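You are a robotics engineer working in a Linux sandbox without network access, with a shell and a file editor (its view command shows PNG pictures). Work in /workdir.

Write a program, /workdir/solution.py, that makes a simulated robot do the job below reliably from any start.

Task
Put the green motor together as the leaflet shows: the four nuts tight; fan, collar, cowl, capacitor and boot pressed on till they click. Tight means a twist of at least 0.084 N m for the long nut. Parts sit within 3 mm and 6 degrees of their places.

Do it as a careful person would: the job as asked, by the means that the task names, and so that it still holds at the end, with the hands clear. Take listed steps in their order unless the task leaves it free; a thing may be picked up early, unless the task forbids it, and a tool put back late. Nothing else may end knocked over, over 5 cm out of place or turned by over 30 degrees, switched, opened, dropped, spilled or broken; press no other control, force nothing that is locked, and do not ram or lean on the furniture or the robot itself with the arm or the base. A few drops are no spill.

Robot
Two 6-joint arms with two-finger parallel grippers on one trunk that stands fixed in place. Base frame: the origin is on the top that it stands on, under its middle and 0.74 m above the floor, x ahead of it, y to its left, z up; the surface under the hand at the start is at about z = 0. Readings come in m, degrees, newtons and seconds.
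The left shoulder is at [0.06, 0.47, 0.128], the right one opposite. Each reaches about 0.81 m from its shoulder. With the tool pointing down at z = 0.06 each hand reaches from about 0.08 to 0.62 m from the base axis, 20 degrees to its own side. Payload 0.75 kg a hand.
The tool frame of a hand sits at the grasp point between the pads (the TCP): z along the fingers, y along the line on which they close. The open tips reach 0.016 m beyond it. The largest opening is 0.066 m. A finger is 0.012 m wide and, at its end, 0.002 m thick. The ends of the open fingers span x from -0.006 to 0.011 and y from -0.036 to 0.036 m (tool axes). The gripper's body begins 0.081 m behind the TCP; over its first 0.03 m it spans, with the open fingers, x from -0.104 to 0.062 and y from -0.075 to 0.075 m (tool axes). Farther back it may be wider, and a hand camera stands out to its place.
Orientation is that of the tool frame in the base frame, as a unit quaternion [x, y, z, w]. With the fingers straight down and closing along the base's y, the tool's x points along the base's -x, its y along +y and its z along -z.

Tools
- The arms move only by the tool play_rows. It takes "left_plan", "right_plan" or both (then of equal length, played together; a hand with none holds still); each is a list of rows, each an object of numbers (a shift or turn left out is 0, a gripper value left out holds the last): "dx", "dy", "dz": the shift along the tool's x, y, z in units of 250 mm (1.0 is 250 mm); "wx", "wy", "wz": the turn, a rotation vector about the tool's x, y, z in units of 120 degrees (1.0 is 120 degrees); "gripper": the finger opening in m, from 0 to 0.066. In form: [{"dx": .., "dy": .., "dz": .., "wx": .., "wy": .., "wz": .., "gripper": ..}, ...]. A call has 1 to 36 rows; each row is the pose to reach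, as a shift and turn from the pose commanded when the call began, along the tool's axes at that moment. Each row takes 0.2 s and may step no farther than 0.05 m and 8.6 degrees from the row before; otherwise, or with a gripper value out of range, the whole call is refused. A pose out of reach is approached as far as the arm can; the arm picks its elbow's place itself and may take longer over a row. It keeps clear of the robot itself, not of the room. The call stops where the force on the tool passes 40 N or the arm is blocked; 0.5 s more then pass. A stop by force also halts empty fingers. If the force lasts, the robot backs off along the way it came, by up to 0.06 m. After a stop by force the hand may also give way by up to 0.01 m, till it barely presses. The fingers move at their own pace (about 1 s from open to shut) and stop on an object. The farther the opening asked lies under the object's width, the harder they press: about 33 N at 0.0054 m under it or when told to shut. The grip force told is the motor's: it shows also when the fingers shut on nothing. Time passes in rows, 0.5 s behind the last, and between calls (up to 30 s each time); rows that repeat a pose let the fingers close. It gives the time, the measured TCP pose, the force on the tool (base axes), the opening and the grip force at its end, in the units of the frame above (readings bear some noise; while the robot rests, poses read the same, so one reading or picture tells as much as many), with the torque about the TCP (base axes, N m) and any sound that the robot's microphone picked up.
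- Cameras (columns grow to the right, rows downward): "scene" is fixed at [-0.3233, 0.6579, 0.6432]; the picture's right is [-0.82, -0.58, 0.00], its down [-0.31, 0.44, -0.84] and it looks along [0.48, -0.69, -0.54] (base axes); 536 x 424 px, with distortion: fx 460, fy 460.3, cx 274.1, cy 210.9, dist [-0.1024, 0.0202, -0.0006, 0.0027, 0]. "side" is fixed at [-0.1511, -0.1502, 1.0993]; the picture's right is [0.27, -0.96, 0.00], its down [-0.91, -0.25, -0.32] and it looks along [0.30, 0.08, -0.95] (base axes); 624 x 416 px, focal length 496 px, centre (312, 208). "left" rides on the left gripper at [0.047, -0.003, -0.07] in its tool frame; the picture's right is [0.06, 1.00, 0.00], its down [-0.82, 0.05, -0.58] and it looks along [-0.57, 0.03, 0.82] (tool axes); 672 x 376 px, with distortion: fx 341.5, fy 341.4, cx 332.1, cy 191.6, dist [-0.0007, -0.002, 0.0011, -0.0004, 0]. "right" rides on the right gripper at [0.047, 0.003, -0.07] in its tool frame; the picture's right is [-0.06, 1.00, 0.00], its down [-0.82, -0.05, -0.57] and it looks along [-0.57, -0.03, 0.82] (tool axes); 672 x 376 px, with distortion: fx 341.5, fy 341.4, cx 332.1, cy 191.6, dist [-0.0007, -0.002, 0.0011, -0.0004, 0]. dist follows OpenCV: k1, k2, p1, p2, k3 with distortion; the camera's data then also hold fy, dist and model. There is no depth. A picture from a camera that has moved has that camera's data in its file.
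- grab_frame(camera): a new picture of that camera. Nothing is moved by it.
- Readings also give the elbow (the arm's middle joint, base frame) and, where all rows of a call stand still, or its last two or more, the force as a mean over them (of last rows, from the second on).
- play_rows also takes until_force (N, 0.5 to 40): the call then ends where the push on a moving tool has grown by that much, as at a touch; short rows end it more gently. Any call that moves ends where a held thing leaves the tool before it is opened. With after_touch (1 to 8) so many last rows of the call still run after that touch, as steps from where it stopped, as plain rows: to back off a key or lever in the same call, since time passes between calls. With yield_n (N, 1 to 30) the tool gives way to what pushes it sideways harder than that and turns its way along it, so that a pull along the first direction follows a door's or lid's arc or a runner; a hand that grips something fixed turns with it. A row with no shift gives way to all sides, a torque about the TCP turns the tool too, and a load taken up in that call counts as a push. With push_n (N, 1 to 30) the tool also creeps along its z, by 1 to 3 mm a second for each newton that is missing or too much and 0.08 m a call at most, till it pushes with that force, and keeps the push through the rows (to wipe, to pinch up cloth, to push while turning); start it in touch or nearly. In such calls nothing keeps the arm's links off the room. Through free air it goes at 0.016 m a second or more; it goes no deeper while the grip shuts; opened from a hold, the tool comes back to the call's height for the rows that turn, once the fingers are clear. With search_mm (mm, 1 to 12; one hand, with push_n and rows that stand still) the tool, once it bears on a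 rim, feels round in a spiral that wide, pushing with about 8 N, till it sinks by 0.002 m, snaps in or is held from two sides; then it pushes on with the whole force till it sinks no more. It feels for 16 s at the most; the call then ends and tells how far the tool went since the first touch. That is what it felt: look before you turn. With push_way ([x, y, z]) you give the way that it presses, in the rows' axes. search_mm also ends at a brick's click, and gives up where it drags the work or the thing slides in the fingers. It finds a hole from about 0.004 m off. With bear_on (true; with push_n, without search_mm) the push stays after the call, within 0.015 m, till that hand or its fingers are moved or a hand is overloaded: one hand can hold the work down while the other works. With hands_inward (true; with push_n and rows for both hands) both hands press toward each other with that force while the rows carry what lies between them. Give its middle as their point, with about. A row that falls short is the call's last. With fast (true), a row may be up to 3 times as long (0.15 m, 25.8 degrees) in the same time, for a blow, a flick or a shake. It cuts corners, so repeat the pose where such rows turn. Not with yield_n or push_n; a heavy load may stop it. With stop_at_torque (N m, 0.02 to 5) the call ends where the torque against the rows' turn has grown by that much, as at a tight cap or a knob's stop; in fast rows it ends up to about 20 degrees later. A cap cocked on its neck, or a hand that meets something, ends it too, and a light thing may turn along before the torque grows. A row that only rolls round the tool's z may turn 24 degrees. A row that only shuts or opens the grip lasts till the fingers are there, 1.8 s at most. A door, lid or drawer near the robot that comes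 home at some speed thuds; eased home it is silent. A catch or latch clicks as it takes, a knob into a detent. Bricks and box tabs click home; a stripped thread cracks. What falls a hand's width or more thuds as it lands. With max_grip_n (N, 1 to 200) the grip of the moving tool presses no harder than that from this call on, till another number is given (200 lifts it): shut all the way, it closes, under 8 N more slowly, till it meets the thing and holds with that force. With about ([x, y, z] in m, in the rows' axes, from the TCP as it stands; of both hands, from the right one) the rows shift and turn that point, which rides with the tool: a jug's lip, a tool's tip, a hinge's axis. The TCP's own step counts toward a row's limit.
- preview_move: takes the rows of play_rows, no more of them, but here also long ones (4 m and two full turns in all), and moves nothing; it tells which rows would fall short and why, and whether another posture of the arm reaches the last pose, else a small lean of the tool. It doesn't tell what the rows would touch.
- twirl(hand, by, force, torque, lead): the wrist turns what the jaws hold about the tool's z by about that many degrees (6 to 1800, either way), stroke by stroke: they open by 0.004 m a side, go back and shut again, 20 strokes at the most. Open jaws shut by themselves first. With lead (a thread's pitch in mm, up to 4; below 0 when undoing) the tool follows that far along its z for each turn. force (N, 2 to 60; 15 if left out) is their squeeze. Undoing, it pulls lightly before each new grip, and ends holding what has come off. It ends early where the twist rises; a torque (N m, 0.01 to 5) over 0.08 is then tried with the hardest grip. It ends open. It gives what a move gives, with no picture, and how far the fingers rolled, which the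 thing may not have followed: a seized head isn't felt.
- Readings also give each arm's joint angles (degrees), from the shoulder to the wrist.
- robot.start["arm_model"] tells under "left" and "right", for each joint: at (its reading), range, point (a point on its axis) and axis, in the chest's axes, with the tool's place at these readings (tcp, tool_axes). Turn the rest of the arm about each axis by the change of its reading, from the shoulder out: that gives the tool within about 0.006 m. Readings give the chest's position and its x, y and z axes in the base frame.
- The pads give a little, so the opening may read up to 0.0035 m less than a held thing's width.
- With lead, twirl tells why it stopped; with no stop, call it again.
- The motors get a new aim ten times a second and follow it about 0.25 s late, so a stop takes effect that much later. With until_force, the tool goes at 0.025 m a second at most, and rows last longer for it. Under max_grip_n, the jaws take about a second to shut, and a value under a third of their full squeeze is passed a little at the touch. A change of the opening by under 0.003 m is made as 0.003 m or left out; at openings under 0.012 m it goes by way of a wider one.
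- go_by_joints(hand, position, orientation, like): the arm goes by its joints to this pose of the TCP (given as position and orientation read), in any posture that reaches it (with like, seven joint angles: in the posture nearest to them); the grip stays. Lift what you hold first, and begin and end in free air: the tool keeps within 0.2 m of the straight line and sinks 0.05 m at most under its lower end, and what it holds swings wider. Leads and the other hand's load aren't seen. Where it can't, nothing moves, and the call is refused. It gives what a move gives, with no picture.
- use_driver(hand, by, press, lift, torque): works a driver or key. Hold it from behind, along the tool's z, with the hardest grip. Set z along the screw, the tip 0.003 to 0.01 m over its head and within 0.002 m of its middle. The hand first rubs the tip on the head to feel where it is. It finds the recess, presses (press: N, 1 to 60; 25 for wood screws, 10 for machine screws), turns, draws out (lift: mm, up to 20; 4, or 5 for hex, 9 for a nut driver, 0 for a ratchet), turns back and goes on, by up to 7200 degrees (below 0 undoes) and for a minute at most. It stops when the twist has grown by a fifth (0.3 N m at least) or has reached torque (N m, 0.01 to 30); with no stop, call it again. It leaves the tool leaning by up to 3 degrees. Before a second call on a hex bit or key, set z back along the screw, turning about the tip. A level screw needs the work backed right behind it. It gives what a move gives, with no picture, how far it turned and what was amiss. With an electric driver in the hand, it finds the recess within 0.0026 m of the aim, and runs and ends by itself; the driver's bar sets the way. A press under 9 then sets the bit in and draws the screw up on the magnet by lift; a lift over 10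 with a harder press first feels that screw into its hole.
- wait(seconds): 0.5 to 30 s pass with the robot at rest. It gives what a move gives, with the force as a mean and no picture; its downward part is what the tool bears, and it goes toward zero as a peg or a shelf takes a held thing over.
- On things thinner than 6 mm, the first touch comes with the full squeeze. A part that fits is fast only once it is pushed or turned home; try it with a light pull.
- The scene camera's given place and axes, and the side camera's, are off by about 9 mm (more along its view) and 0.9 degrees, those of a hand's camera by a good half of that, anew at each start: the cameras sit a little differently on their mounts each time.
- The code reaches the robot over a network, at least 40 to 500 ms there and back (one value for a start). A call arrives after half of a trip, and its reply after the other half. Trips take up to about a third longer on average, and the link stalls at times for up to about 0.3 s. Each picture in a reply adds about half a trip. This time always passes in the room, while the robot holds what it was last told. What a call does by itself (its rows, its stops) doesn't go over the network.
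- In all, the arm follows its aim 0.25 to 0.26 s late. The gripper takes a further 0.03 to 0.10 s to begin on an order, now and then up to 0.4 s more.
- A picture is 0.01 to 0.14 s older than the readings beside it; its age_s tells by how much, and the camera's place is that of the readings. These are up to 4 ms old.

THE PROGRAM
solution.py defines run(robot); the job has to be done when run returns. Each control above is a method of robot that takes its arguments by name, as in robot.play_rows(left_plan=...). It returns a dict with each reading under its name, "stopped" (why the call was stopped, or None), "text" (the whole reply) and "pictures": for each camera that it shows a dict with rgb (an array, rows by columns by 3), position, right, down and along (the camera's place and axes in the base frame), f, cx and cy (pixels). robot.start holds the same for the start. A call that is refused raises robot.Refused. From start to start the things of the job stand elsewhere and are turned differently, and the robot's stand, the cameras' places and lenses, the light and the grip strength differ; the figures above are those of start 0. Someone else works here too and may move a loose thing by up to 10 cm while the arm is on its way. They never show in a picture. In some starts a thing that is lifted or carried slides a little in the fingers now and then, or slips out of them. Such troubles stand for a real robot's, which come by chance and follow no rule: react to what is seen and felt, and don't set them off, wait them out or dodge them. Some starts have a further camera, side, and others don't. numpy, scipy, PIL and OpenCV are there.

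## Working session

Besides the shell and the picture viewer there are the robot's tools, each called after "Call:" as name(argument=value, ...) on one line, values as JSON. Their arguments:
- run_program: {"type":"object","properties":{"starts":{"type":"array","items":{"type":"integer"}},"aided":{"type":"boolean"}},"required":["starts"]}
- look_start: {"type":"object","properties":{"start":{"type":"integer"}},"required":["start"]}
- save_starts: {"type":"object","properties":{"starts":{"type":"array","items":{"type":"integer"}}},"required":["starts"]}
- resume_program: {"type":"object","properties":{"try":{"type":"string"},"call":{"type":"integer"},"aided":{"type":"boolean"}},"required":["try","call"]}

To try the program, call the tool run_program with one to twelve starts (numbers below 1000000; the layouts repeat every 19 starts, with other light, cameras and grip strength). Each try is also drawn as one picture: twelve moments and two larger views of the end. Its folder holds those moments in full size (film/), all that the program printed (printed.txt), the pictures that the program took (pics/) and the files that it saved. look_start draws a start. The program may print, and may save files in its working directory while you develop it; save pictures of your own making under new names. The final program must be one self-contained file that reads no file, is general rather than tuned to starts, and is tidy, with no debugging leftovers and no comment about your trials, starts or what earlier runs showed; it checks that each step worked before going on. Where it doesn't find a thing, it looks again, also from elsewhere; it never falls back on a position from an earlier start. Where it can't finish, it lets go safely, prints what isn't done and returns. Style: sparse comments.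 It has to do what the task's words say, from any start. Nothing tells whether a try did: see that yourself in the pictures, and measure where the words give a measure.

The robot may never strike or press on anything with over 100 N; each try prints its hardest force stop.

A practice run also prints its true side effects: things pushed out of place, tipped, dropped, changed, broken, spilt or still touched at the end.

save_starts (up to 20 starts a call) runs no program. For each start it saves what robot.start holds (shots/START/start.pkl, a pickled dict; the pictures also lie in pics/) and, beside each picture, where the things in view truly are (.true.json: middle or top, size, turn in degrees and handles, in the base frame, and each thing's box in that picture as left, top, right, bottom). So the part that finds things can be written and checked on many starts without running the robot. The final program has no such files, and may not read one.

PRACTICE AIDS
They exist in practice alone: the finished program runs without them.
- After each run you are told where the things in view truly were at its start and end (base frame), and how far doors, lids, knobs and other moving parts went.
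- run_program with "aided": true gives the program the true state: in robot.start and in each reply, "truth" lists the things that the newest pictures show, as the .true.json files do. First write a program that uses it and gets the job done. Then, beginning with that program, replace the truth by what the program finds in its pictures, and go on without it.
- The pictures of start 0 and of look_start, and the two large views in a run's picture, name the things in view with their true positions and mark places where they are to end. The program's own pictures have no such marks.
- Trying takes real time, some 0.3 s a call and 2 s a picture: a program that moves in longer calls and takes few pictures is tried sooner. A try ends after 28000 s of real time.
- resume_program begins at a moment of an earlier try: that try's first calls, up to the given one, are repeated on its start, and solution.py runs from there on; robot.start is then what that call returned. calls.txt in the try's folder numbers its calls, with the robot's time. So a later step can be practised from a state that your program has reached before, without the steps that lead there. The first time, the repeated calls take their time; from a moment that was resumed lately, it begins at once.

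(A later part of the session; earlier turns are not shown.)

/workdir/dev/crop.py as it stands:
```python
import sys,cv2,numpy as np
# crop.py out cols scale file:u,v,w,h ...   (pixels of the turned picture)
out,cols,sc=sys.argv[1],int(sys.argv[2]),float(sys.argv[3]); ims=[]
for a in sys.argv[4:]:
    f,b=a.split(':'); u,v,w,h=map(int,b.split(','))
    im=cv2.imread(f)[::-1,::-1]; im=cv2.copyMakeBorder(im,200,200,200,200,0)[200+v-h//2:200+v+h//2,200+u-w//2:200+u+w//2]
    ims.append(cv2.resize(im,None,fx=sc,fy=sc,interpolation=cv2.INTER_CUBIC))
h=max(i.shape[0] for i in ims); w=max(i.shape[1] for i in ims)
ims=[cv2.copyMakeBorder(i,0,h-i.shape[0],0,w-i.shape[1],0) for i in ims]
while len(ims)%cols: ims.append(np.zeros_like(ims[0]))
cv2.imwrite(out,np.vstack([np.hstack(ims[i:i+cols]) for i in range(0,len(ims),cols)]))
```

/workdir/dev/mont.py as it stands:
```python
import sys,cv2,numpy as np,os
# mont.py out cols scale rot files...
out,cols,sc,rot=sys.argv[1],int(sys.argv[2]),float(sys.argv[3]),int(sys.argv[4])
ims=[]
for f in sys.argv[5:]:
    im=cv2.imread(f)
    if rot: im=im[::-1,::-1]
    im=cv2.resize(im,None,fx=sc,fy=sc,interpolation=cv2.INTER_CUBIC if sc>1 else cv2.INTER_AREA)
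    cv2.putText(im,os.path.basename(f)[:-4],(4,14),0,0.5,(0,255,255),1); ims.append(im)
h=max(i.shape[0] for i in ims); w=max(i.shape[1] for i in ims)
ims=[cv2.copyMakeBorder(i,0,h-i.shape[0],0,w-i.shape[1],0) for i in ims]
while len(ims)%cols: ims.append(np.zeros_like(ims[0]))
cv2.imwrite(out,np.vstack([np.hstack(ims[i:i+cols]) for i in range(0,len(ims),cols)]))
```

```bash
cd /workdir; ls runs/004_start0 runs/003_start0 runs/005_start0; cat dev/ortho.py dev/tri.py dev/ba2.py dev/e2.py dev/e3.py; cat shots/0/pics/*side*.true.json | head -c 6000
```

```text
runs/003_start0:
calls.txt
film
film.png
leaf0.png
leaf1.png
leaf2.png
leaf3.png
leaf4.png
leaf5.png
leaf6.png
leaf7.png
leaf8.png
log.pkl
pics
printed.txt
solution.py

runs/004_start0:
L_H0.png
L_H1.png
L_H2.png
L_H3.png
L_H4.png
L_H5.png
L_bear0.png
L_nut0.png
L_nut1.png
L_rotor0.png
L_rotor1.png
L_rotor2.png
L_shield0.png
L_shield1.png
L_shield2.png
L_sling0.png
L_sling1.png
L_sling2.png
R_H0.png
R_H1.png
R_H2.png
R_H3.png
R_H4.png
R_H5.png
R_H6.png
R_H7.png
R_boot0.png
R_cap0.png
R_cap1.png
R_collar0.png
R_cowl0.png
R_cowl1.png
R_cowl2.png
R_fan0.png
R_fan1.png
R_fan2.png
R_seal0.png
R_spacer0.png
calls.txt
film
film.png
log.pkl
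pics
printed.txt
solution.py

runs/005_start0:
calls.txt
film
film.png
left_h0.png
left_h1.png
left_h2.png
left_h3.png
left_s0.png
left_s1.png
left_s2.png
left_s3.png
left_s4.png
log.pkl
pics
printed.txt
right_h0.png
right_h1.png
right_h2.png
right_h3.png
right_s0.png
right_s1.png
right_s2.png
right_s3.png
right_s4.png
solution.py
import sys; sys.path.insert(0,'dev')
from lib import *; from cam import Cam
def section(c,centre,rr,z0,z1,s=6):
    "picture mapped on the upright plane through the axis that faces the camera"
    v=np.array(centre)/1000-c.c[:2]; D=np.linalg.norm(v); v/=D; u=np.array([v[1],-v[0]])
    a=np.arange(-rr,rr,1/s); z=np.arange(z1,z0,-1/s)
    P=np.zeros((len(z),len(a),3)); P[...,:2]=np.array(centre)+a[None,:,None]*u; P[...,2]=z[:,None]
    uv=c.pix(P/1000).astype(np.float32); im=cv2.remap(c.rgb[:,:,::-1],uv[...,0],uv[...,1],cv2.INTER_CUBIC)
    im=(255*(im/255.)**0.75).astype(np.uint8)
    for zz in range(int(np.ceil(z0/5)*5),int(z1),5):
        y=int((z1-zz)*s); cv2.line(im,(0,y),(12 if zz%10 else 24,y),(0,255,255),1)
        if zz%10==0: cv2.putText(im,str(zz),(26,y+4),0,0.4,(0,255,255),1); 
        for aa in range(-int(rr/5)*5,int(rr),5): cv2.circle(im,(int((aa+rr)*s),y),1,(0,0,255) if aa%10 or zz%10 else (255,0,255),-1)
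    return im
if __name__=='__main__':
    cams=pickle.load(open('dev/ba004.pkl','rb'))[0]
    a=section(cams['R_H7'],(139.8,-20.2),75,-5,135); b=section(cams['L_rotor2'],(180,155),35,20,160); b2=section(cams['R_H5'],(180.7,154.5),30,20,160)
    cv2.imwrite('v/a.png',np.hstack([a,b,b2]))
import sys; sys.path.insert(0,'dev')
from lib import *; from cam import Cam
cams,P,obs,e=pickle.load(open('dev/ba004.pkl','rb'))
def tri(*o):
    A=np.zeros((3,3));b=np.zeros(3)
    for n,u,v in o:
        c=cams[n]; d=c.ray([671-u,375-v]);M=np.eye(3)-np.outer(d,d);A+=M;b+=M@c.c
    p=np.linalg.solve(A,b); return p*1000,[np.round(np.linalg.norm(cams[n].pix(p)-[671-u,375-v]),1) for n,u,v in o]
if __name__=='__main__':
    print('stud far right',tri(('R_H0',382,245),('R_H1',403,158),('R_H4',419,101),('R_H5',386,90),('R_H7',391,71)))
    print('stud far left',tri(('R_H0',238,269),('R_H1',206,184),('R_H4',181,124),('R_H5',229,97),('R_H6',259,65)))
    print('stud near left',tri(('R_H5',221,214),('R_H6',251,87),('R_H7',271,38),('R_H2',145,303)))
    print('stud near right',tri(('R_H4',546,339),('R_H6',451,87),('R_H7',444,46),('R_H3',494,245)))
    print('hole',tri(('R_H1',322,329),('R_H4',324,311),('R_H2',321,320),('R_H3',328,331)))
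    print('cup',tri(('R_H5',358,366),('R_H6',371,250),('R_H7',383,161)))
    print('plate corner',tri(('R_H6',489,341),('R_H7',513,305),('R_cap0',268,186)))
import sys; sys.path.insert(0,'dev')
from lib import *; from cam import Cam
import scipy.sparse as sp, scipy.sparse.linalg as spl
log=pickle.load(open('runs/004_start0/log.pkl','rb'))
V=[(e[2],e[1],Cam(e[3]['pictures'][e[1]]),log[i-1][-1]) for i,e in enumerate(log) if e[0]=='snap']
print([ (e[3].keys(),e[3]['text']) for e in log if e[0]=='snap'][0])
P,obs=pickle.load(open('dev/tracks.pkl','rb'))
names=[v[0] for v in V]
# hand-marked ground points (pixels in the turned pictures)
G={'nutA':[.143,.234,.014],'bear':[.105,.096,.008],'sling':[.033,.115,.008],'nutC':[-.03,.096,.014],'rot':[.18,.155,.173],'shield':[.226,.321,.024],'nutB':[.044,.288,.014],'nutD':[.091,.324,.014],
'cap':[.208,-.155,.056],'cowl':[.232,-.315,.0685],'fan':[.087,-.143,.022],'boot':[.083,-.271,.015],'seal':[-.016,-.101,.008]}
M=[('L_rotor0','bear',438,312),('L_rotor0','rot',334,251),('L_rotor1','bear',461,242),('L_rotor1','sling',545,306),('L_rotor1','nutC',643,321),('L_rotor1','rot',381,94),('L_rotor0','boot',523,70),
('L_shield0','shield',324,307),('L_shield0','nutA',576,347),('L_shield1','shield',336,261),('L_shield2','shield',347,245),
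('R_H0','nutC',99,272),('R_H0','bear',262,249),('R_H0','nutA',284,141),('R_H0','nutB',199,120),('R_H0','nutD',237,99),('R_H0','rot',336,44),
('R_H1','nutC',55,214),('R_H1','bear',252,192),('R_H1','nutB',180,49),('R_H1','nutD',226,29),('R_H2','sling',291,124),('R_H2','seal',31,321),
('R_cap0','cap',321,248),('R_cap1','cap',332,170),('R_cowl0','cowl',315,296),('R_cowl1','cowl',316,270),('R_cowl2','cowl',329,173),('R_fan0','fan',320,272),('R_fan1','fan',322,250),('R_fan2','fan',333,216)]
gi={k:len(P)+i for i,k in enumerate(G)}; P=np.vstack([P,list(G.values())]); GP=np.array(list(G.values()))
obs=np.vstack([obs,[(names.index(n),gi[k],671-u,375-v) for n,k,u,v in M]])
cams=[v[2].moved(v[2].c.copy(),v[2].R.copy()) for v in V]
nc=len(cams); ci=obs[:,0].astype(int); pi=obs[:,1].astype(int)
def skew(v): 
    z=np.zeros(len(v)); return np.stack([np.stack([z,-v[:,2],v[:,1]],1),np.stack([v[:,2],z,-v[:,0]],1),np.stack([-v[:,1],v[:,0],z],1)],1)
for it in range(40):
    C=np.array([c.c for c in cams])[ci]; R=np.array([c.R for c in cams])[ci]; D=P[pi]-C
    X=np.einsum('ni,nij->nj',D,R); c0=cams[0]
    r=c0.bend(X[:,:2]/X[:,2:])*c0.f+c0.o-obs[:,2:]
    J=np.zeros((len(X),2,3)); J[:,0,0]=J[:,1,1]=341.5/X[:,2]; J[:,:,2]=-341.5*X[:,:2]/X[:,2:]**2
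    JP=J@R.transpose(0,2,1); JR=JP@skew(D)
    s=max(0.5,20*0.7**it); e=np.linalg.norm(r,axis=1); s=np.where(pi>=gi['nutA'],max(s,3),s); w=1/np.sqrt(1+(e/s)**2)/0.5
    rows=np.arange(2*len(X)).reshape(-1,2,1)
    cols=np.concatenate([ci[:,None]*6+np.arange(6),nc*6+pi[:,None]*3+np.arange(3)],1)[:,None,:]
    val=np.concatenate([-JP,JR,JP],2)*w[:,None,None]
    A=sp.csr_matrix((val.ravel(),(np.broadcast_to(rows,val.shape).ravel(),np.broadcast_to(cols,val.shape).ravel())),shape=(2*len(X),nc*6+3*len(P)))
    pw=np.r_[np.tile([1/.02]*3+[1/.1]*3,nc),np.full(3*len(P),1/0.3)]; pw[-GP.size:]=1/0.0003
    pr=np.zeros(len(pw)); pr[:nc*6]=np.concatenate([np.r_[c.c-v[2].c,Rot.from_matrix(c.R@v[2].R.T).as_rotvec()] for c,v in zip(cams,V)]); pr[-GP.size:]=(P[-len(GP):]-GP).ravel()
    dx=-spl.spsolve((A.T@A+sp.diags(pw**2)).tocsc(),A.T@(r*w[:,None]).ravel()+pw**2*pr)
    for k,c in enumerate(cams): c.c=c.c+dx[6*k:6*k+3]; c.R=Rot.from_rotvec(dx[6*k+3:6*k+6]).as_matrix()@c.R
    P=P+dx[nc*6:].reshape(-1,3)
print(np.median(e), e[-len(M):].round(1)); print(((P[-len(GP):]-GP)*1000).round(1).tolist())
for k,(c,v) in enumerate(zip(cams,V)):
    Rt=Rot.from_quat(v[3][v[1]+'_orientation']).as_matrix(); pt=np.array(v[3][v[1]+'_position'])
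    dR=c.R@v[2].R.T; tcp=c.c+dR@(pt-v[2].c)
    print(f'{v[0]:10s}',(ci==k).sum(),'cam',((c.c-v[2].c)*1000).round(1),'tcp',((tcp-pt)*1000).round(1),'rot base',np.degrees(Rot.from_matrix(dR).as_rotvec()).round(2),'tool',(Rt.T@np.degrees(Rot.from_matrix(dR).as_rotvec())).round(2),q6(v[3][v[1]+'_joint angles']))
pickle.dump(({n:c for n,c in zip(names,cams)},P,obs,e),open('dev/ba004.pkl','wb'))
def views():
    H=np.array([0.14,-0.02,0])
    V=[]
    def add(side,name,p,roll=0,tilt=0,lean=0):
        V.append((side,name,np.array(p,float),orient(side,p,roll,tilt,lean)))
    add('left',None,[0.2,0.25,0.26])
    add('left','L_rotor0',[0.18,0.16,0.23]); add('left','L_rotor1',[0.17,0.22,0.20],0,0); add('left','L_rotor2',[0.165,0.22,0.12],0,25)
    add('left',None,[0.17,0.25,0.15])
    add('left','L_shield0',[0.226,0.321,0.12]); add('left','L_shield1',[0.226,0.321,0.06]); add('left','L_shield2',[0.21,0.335,0.06],0,20)
    add('left','L_nut0',[0.143,0.234,0.06]);add('left','L_nut1',[0.143,0.234,0.03])
    add('left',None,[0.08,0.2,0.08])
    add('left','L_sling0',[0.033,0.115,0.06]); add('left','L_sling1',[0.033,0.115,0.035]); add('left','L_sling2',[0.033,0.13,0.035],0,25)
    add('left','L_bear0',[0.09,0.105,0.04],0,10)
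    add('left',None,[0.08,0.13,0.2],0,10)
    add('left','L_H0',H+[0,0,0.22],0,5); add('left','L_H1',H+[0,0,0.17]); add('left','L_H2',H+[0,0,0.17],40); add('left','L_H3',H+[0,0,0.17],-40)
    add('left','L_H4',H+[0,0,0.14]); add('left','L_H5',H+[-0.01,0.05,0.16],0,15)
    add('left',None,[0.12,0.1,0.24],0,10); add('left',None,[0.2,0.3,0.28])
    add('right',None,[0.25,-0.3,0.25])
    add('right','R_cowl0',[0.232,-0.315,0.15]); add('right','R_cowl1',[0.232,-0.315,0.11]); add('right','R_cowl2',[0.19,-0.35,0.09],0,25)
    add('right',None,[0.15,-0.28,0.13])
    add('right','R_cap0',[0.208,-0.155,0.10]); add('right','R_cap1',[0.19,-0.19,0.08],0,20)
    add('right','R_boot0',[0.083,-0.271,0.045]); add('right','R_collar0',[0.011,-0.33,0.04],0,-10)
    add('right',None,[0.05,-0.22,0.08])
    add('right','R_fan0',[0.087,-0.143,0.09]); add('right','R_fan1',[0.087,-0.143,0.055]); add('right','R_fan2',[0.085,-0.17,0.055],0,25)
    add('right','R_seal0',[-0.016,-0.11,0.035],0,15); add('right','R_spacer0',[-0.076,-0.135,0.035],0,10)
    add('right',None,[0.05,-0.2,0.08]);add('right',None,[0.1,-0.15,0.2])
    add('right','R_H0',H+[0,0,0.24],0,5); add('right','R_H1',H+[0,0,0.17]); add('right','R_H2',H+[0,0,0.17],40); add('right','R_H3',H+[0,0,0.17],-40)
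    add('right','R_H4',H+[0,0,0.14]); add('right','R_H5',H+[-0.01,-0.06,0.16],0,15); add('right','R_H6',H+[-0.02,-0.10,0.12],0,30);add('right','R_H7',H+[-0.02,-0.12,0.08],0,45)
    return V
def run(robot):
    A={s:Arm(robot,s) for s in ('left','right')}
    for side,name,p,R in views():
        t=time.time(); jgo(A[side],p,R); t1=time.time()
        if name: snap(robot,side,name)
        print(name,*A[side].err(),A[side].F,round(t1-t,2),round(time.time()-t1,2))
    dump()
def polar(side,az,r,z):
    a=np.radians(-az if side=='left' else az); return shoulder(side)*[1,1,0]+[r*np.cos(a),r*np.sin(a),z]
def both(A,T,grip=None,hold=1):
    qa={s:ik(s,A[s].cp,A[s].cR) for s in T}; qb={s:ik(s,*T[s]) for s in T}
    for s in T: assert ok(s,*T[s]),(s,T[s],qb[s])
    n=1
    while True:
        ps={s:[fk(s,qa[s]+(qb[s]-qa[s])*k/n) for k in range(n+1)] for s in T}
        if all(np.linalg.norm(a[0]-b[0])<0.045 and Rot.from_matrix(a[1].T@b[1]).magnitude()<np.radians(8.4) for s in T for a,b in zip(ps[s],ps[s][1:])): break
        n+=1
    d=A['left'].r.play_rows(**{s+'_plan':A[s].rows(ps[s][1:]+[ps[s][-1]]*hold,grip) for s in T})
    for s in T:
        A[s].take(d); A[s].cp,A[s].cR=T[s]
        LOG.append(('play',s,A[s].cp,A[s].cR,grip,{},d)); print(s,(q6(A[s].q)-qb[s]).round(2),(qb[s]-qa[s]).round(0),d['stopped'],[d[k] for k in d if 'reach' in k])
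def run(robot):
    print(time.time())
    LOG.append(('start',robot.start))
    A={s:Arm(robot,s) for s in ('left','right')}
    rot=[t for t in robot.start['truth'] if 'rotor' in t['name']][0]['centre']
    H=np.array([rot[0]-0.04,rot[1]-0.175,0])
    print(robot.preview_move(left_plan=[dict(dz=-0.02)])['text'])
    print(robot.preview_move(left_plan=[dict(dz=0.0)],right_plan=[dict(dy=2.0,dx=1.0)])['text'])
    for s in A:
        p=A[s].p+[0,0,0.002]; R=Rot.from_quat(Rot.from_matrix(A[s].R).as_quat()).as_matrix()
        try:
            d=robot.go_by_joints(hand=s,position=p.tolist(),orientation=Rot.from_matrix(R).as_quat().tolist()); A[s].take(d); A[s].cp,A[s].cR=p,R
            print(d['clock'],A[s].err(),[l for l in d['text'].split('\n') if not l.startswith(('left_','right_','chest'))])
        except robot.Refused as e: print(e)
    k=0
    for az,r,z,tilt,g in ((55,0.2,0.25,-10,None),(100,0.16,0.25,-10,None),(100,0.30,0.23,-10,0.04),(70,0.34,0.25,0,0.02),(80,0.24,0.25,10,0.0)):
        both(A,{s:(polar(s,az,r,z),orient(s,polar(s,az,r,z),0,tilt)) for s in A},g,hold=1 if g is None else 4)
        for s in A: snap(robot,s,f'{s}_s{k}')
        k+=1
    for s in ('right','left'):
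        u=H-shoulder(s); u[2]=0; u/=np.linalg.norm(u)
        for j,(back,z,roll,tilt) in enumerate(((0.07,0.22,0,0),(0.03,0.205,50,8),(0.03,0.205,-50,8),(0.12,0.22,0,15))):
            p=H-u*back+[0,0,z]
            both(A,{s:(p,orient(s,p,roll,tilt))},0.066); snap(robot,s,f'{s}_h{j}')
        p=polar(s,80,0.24,0.25); both(A,{s:(p,orient(s,p))})
    dump(); print(time.time())
{"time_s": 0.0, "things": [{"name": "cleaned rotor", "centre": [0.18, 0.155, 0.091], "size": [0.045, 0.045, 0.165], "yaw": -90.0, "tilt": 0, "foot_top_z": [0.008, 0.173], "box": [209, 165, 233, 198]}, {"name": "white grease slinger", "centre": [0.033, 0.115, 0.004], "size": [0.03, 0.03, 0.008], "yaw": -114.0, "tilt": 0, "foot_top_z": [0.0, 0.008], "box": [215, 252, 229, 266]}, {"name": "sealed motor bearing", "centre": [0.105, 0.096, 0.004], "size": [0.026, 0.026, 0.008], "yaw": -101.0, "tilt": 0, "foot_top_z": [0.0, 0.008], "box": [234, 226, 246, 237]}, {"name": "green end shield", "centre": [0.226, 0.321, 0.012], "size": [0.095, 0.095, 0.024], "yaw": -85.0, "tilt": 0, "foot_top_z": [0.0, 0.024], "box": [142, 140, 191, 182]}, {"name": "black dust seal", "centre": [-0.016, -0.101, 0.004], "size": [0.02, 0.02, 0.008], "yaw": -105.0, "tilt": 0, "foot_top_z": [0.0, 0.008], "box": [304, 301, 313, 310]}, {"name": "brass spacer", "centre": [-0.076, -0.132, 0.004], "size": [0.016, 0.016, 0.008], "yaw": -65.0, "tilt": 0, "foot_top_z": [0.0, 0.008]}, {"name": "long nut", "centre": [0.143, 0.234, 0.007], "size": [0.013, 0.015, 0.014], "yaw": -99.0, "tilt": 0, "foot_top_z": [0.0, 0.014], "box": [185, 197, 192, 205]}, {"name": "long nut", "centre": [0.044, 0.288, 0.007], "size": [0.013, 0.015, 0.014], "yaw": -93.0, "tilt": 0, "foot_top_z": [0.0, 0.014], "box": [148, 231, 156, 238]}, {"name": "long nut", "centre":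 [-0.03, 0.096, 0.007], "size": [0.013, 0.015, 0.014], "yaw": -67.0, "tilt": 0, "foot_top_z": [0.0, 0.014]}, {"name": "long nut", "centre": [0.091, 0.324, 0.007], "size": [0.013, 0.015, 0.014], "yaw": -66.0, "tilt": 0, "foot_top_z": [0.0, 0.014], "box": [141, 208, 148, 215]}, {"name": "yellow cooling fan", "centre": [0.087, -0.143, 0.011], "size": [0.074, 0.074, 0.022], "yaw": -81.0, "tilt": 0, "foot_top_z": [0.0, 0.022], "box": [322, 250, 355, 283]}, {"name": "red fan collar", "centre": [0.011, -0.345, 0.005], "size": [0.017, 0.017, 0.009], "yaw": -126.0, "tilt": 0, "foot_top_z": [0.0, 0.009], "box": [416, 320, 424, 328]}, {"name": "black fan cowl", "centre": [0.232, -0.315, 0.034], "size": [0.088, 0.088, 0.068], "yaw": -112.0, "tilt": 0, "foot_top_z": [0.0, 0.069], "box": [407, 201, 451, 245]}, {"name": "white motor capacitor", "centre": [0.208, -0.155, 0.028], "size": [0.03, 0.03, 0.056], "yaw": -60.0, "tilt": 0, "foot_top_z": [0.0, 0.056], "box": [350, 205, 365, 224]}, {"name": "blue capacitor boot", "centre": [0.083, -0.271, 0.008], "size": [0.036, 0.036, 0.015], "yaw": -61.0, "tilt": 0, "foot_top_z": [0.0, 0.015], "box": [385, 274, 402, 291]}, {"name": "winding wire coil", "centre": [0.5, -0.4, 0.009], "size": [0.11, 0.105, 0.018], "yaw": -70.0, "tilt": 0, "foot_top_z": [0.0, 0.018], "box": [460, 113, 504, 153]}]}
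```

View /workdir/start0/pics/000_scene.png

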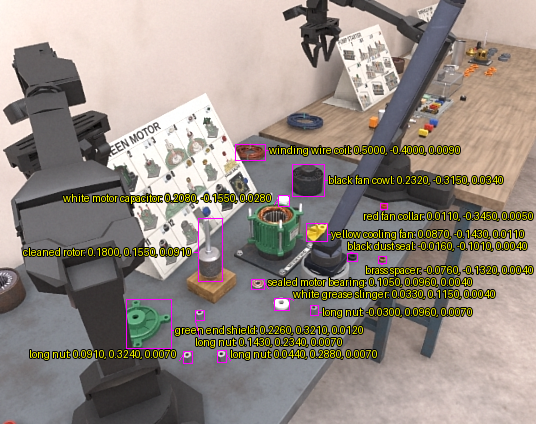

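```bash
cd /workdir; R=runs/004_start0; python3 dev/mont.py v/a.png 3 1 1 $R/R_H1.png $R/R_H4.png $R/R_H5.png $R/R_H6.png $R/R_H7.png $R/L_rotor2.png $R/L_shield1.png $R/L_shield2.png $R/L_nut0.png; python3 dev/mont.py v/b.png 3 1 1 $R/R_cowl1.png $R/R_cowl2.png $R/R_cap1.png $R/R_boot0.png $R/R_collar0.png $R/R_fan1.png $R/R_fan2.png $R/R_seal0.png $R/R_spacer0.png
```

```text
(no output)
```

View /workdir/v/a.png

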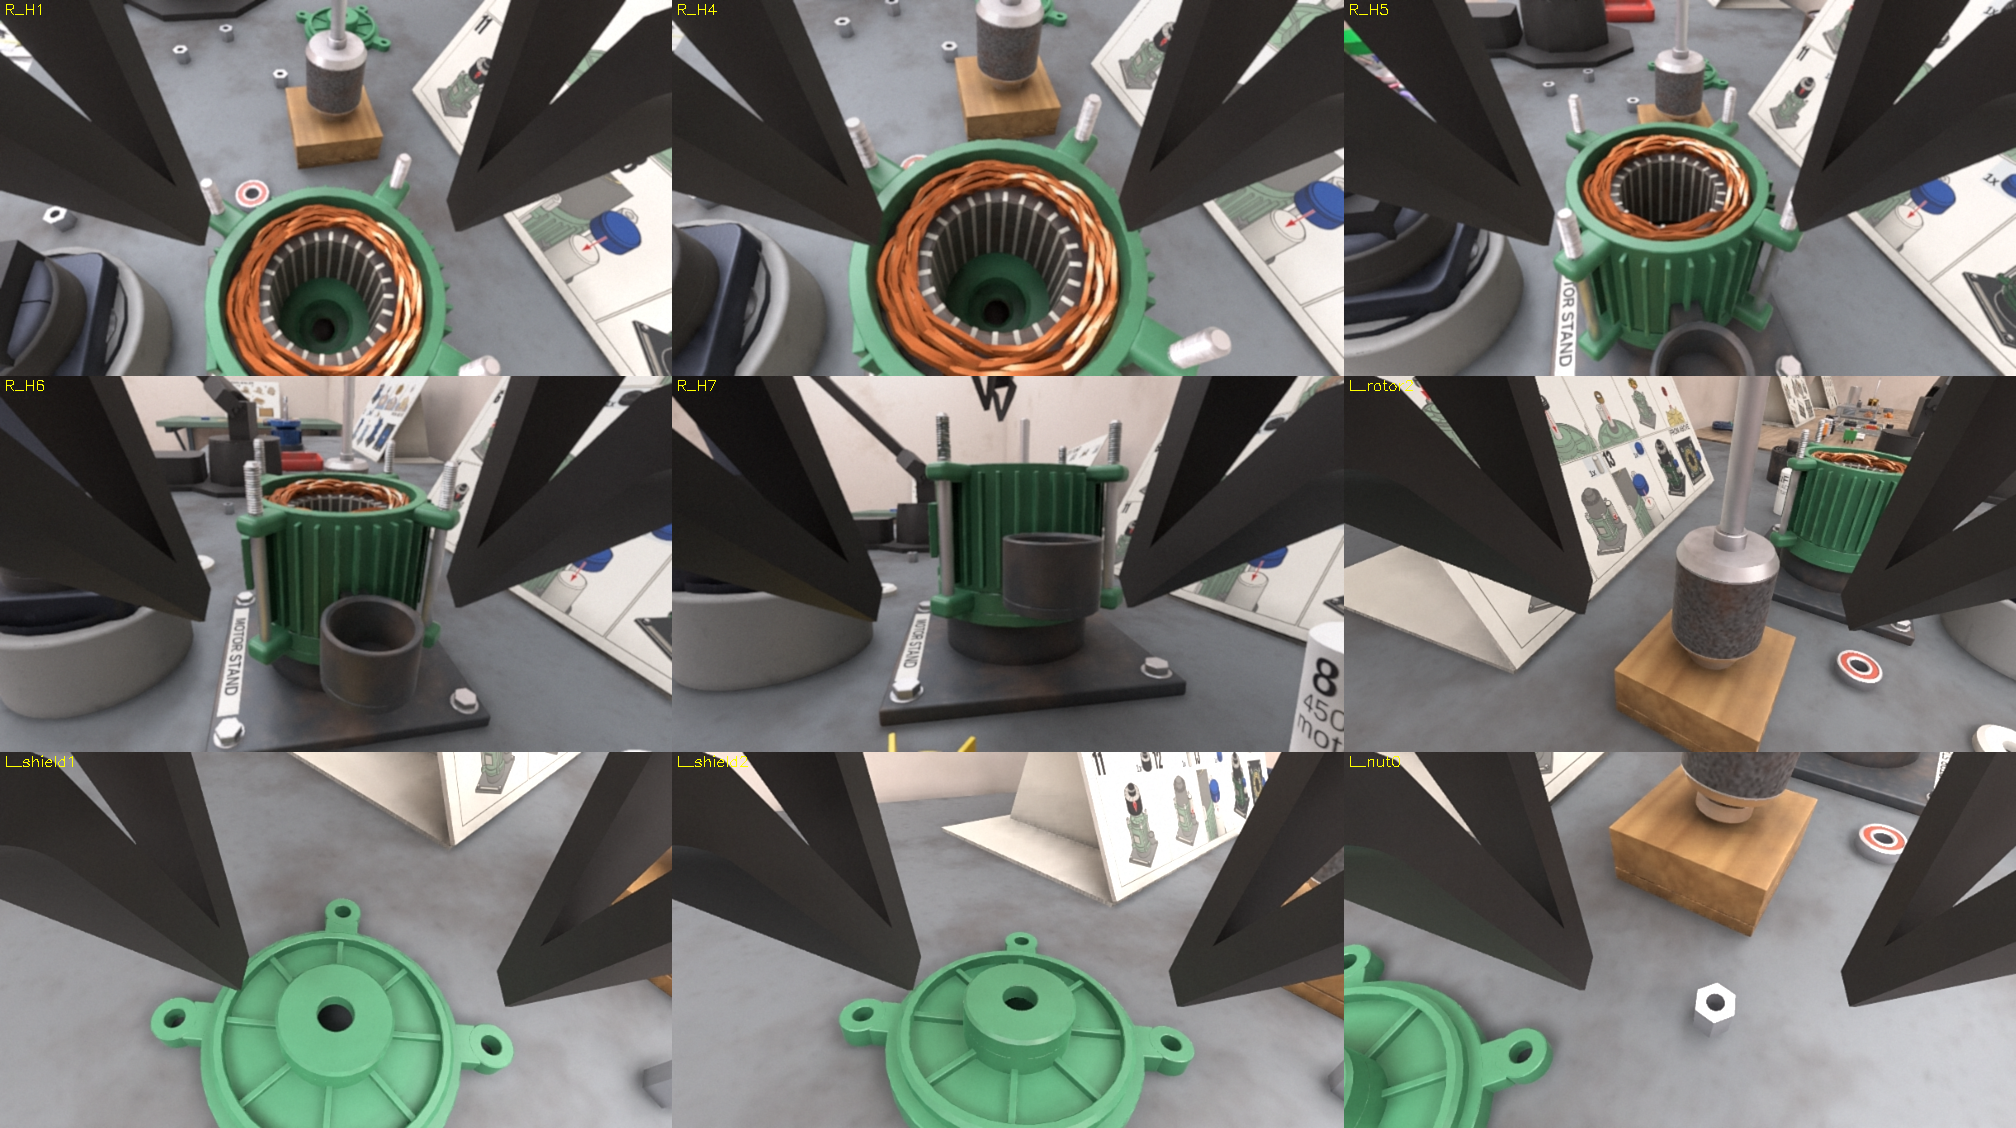

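View /workdir/v/b.png

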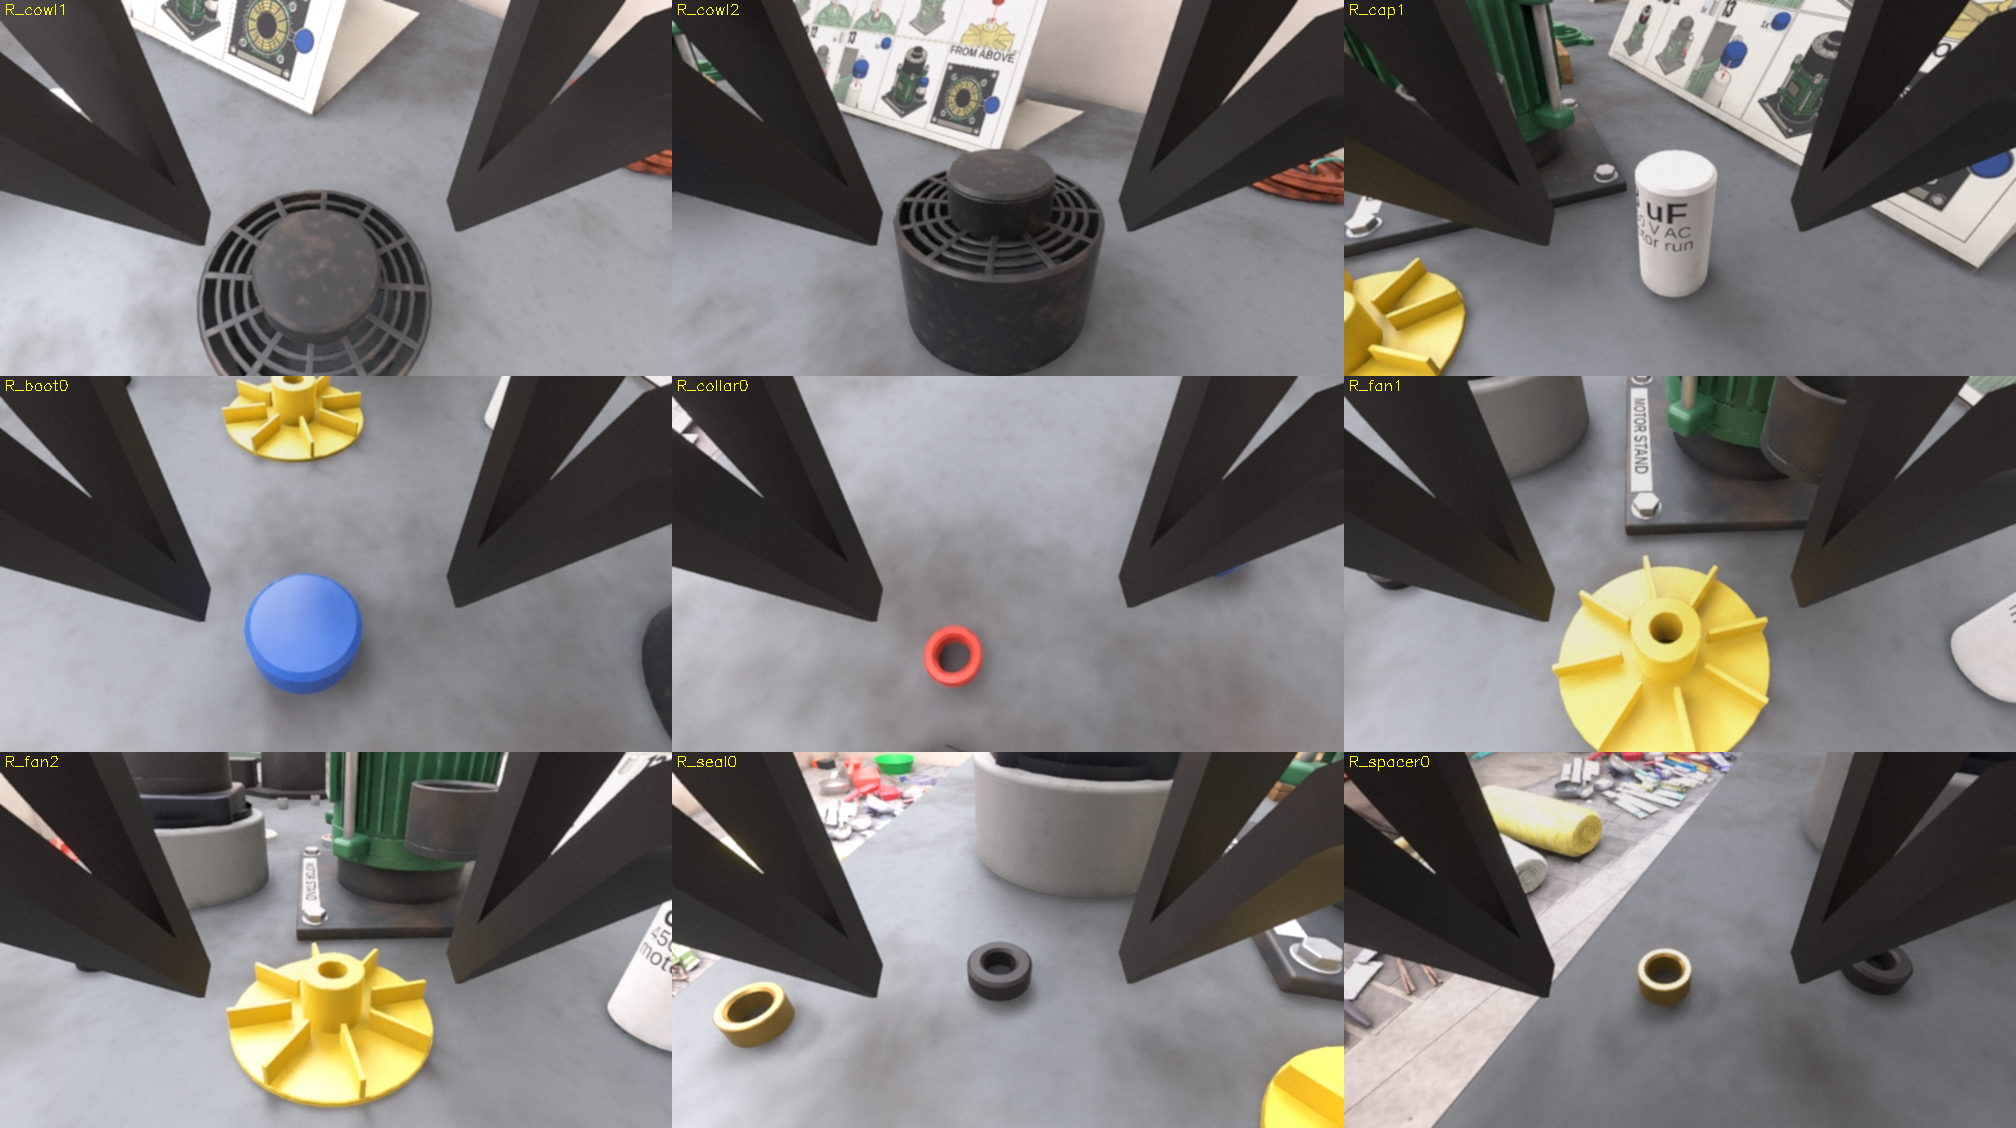

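```bash
cd /workdir; R=runs/004_start0; python3 dev/crop.py v/a.png 2 2.5 $R/L_shield2.png:345,280,400,220 $R/L_shield1.png:335,265,400,230 $R/R_cowl2.png:328,260,400,240 $R/R_fan2.png:331,275,400,200; python3 dev/mont.py v/b.png 2 1 1 $R/L_sling0.png $R/L_sling2.png $R/L_bear0.png $R/L_nut1.png
```

```text
(no output)
```

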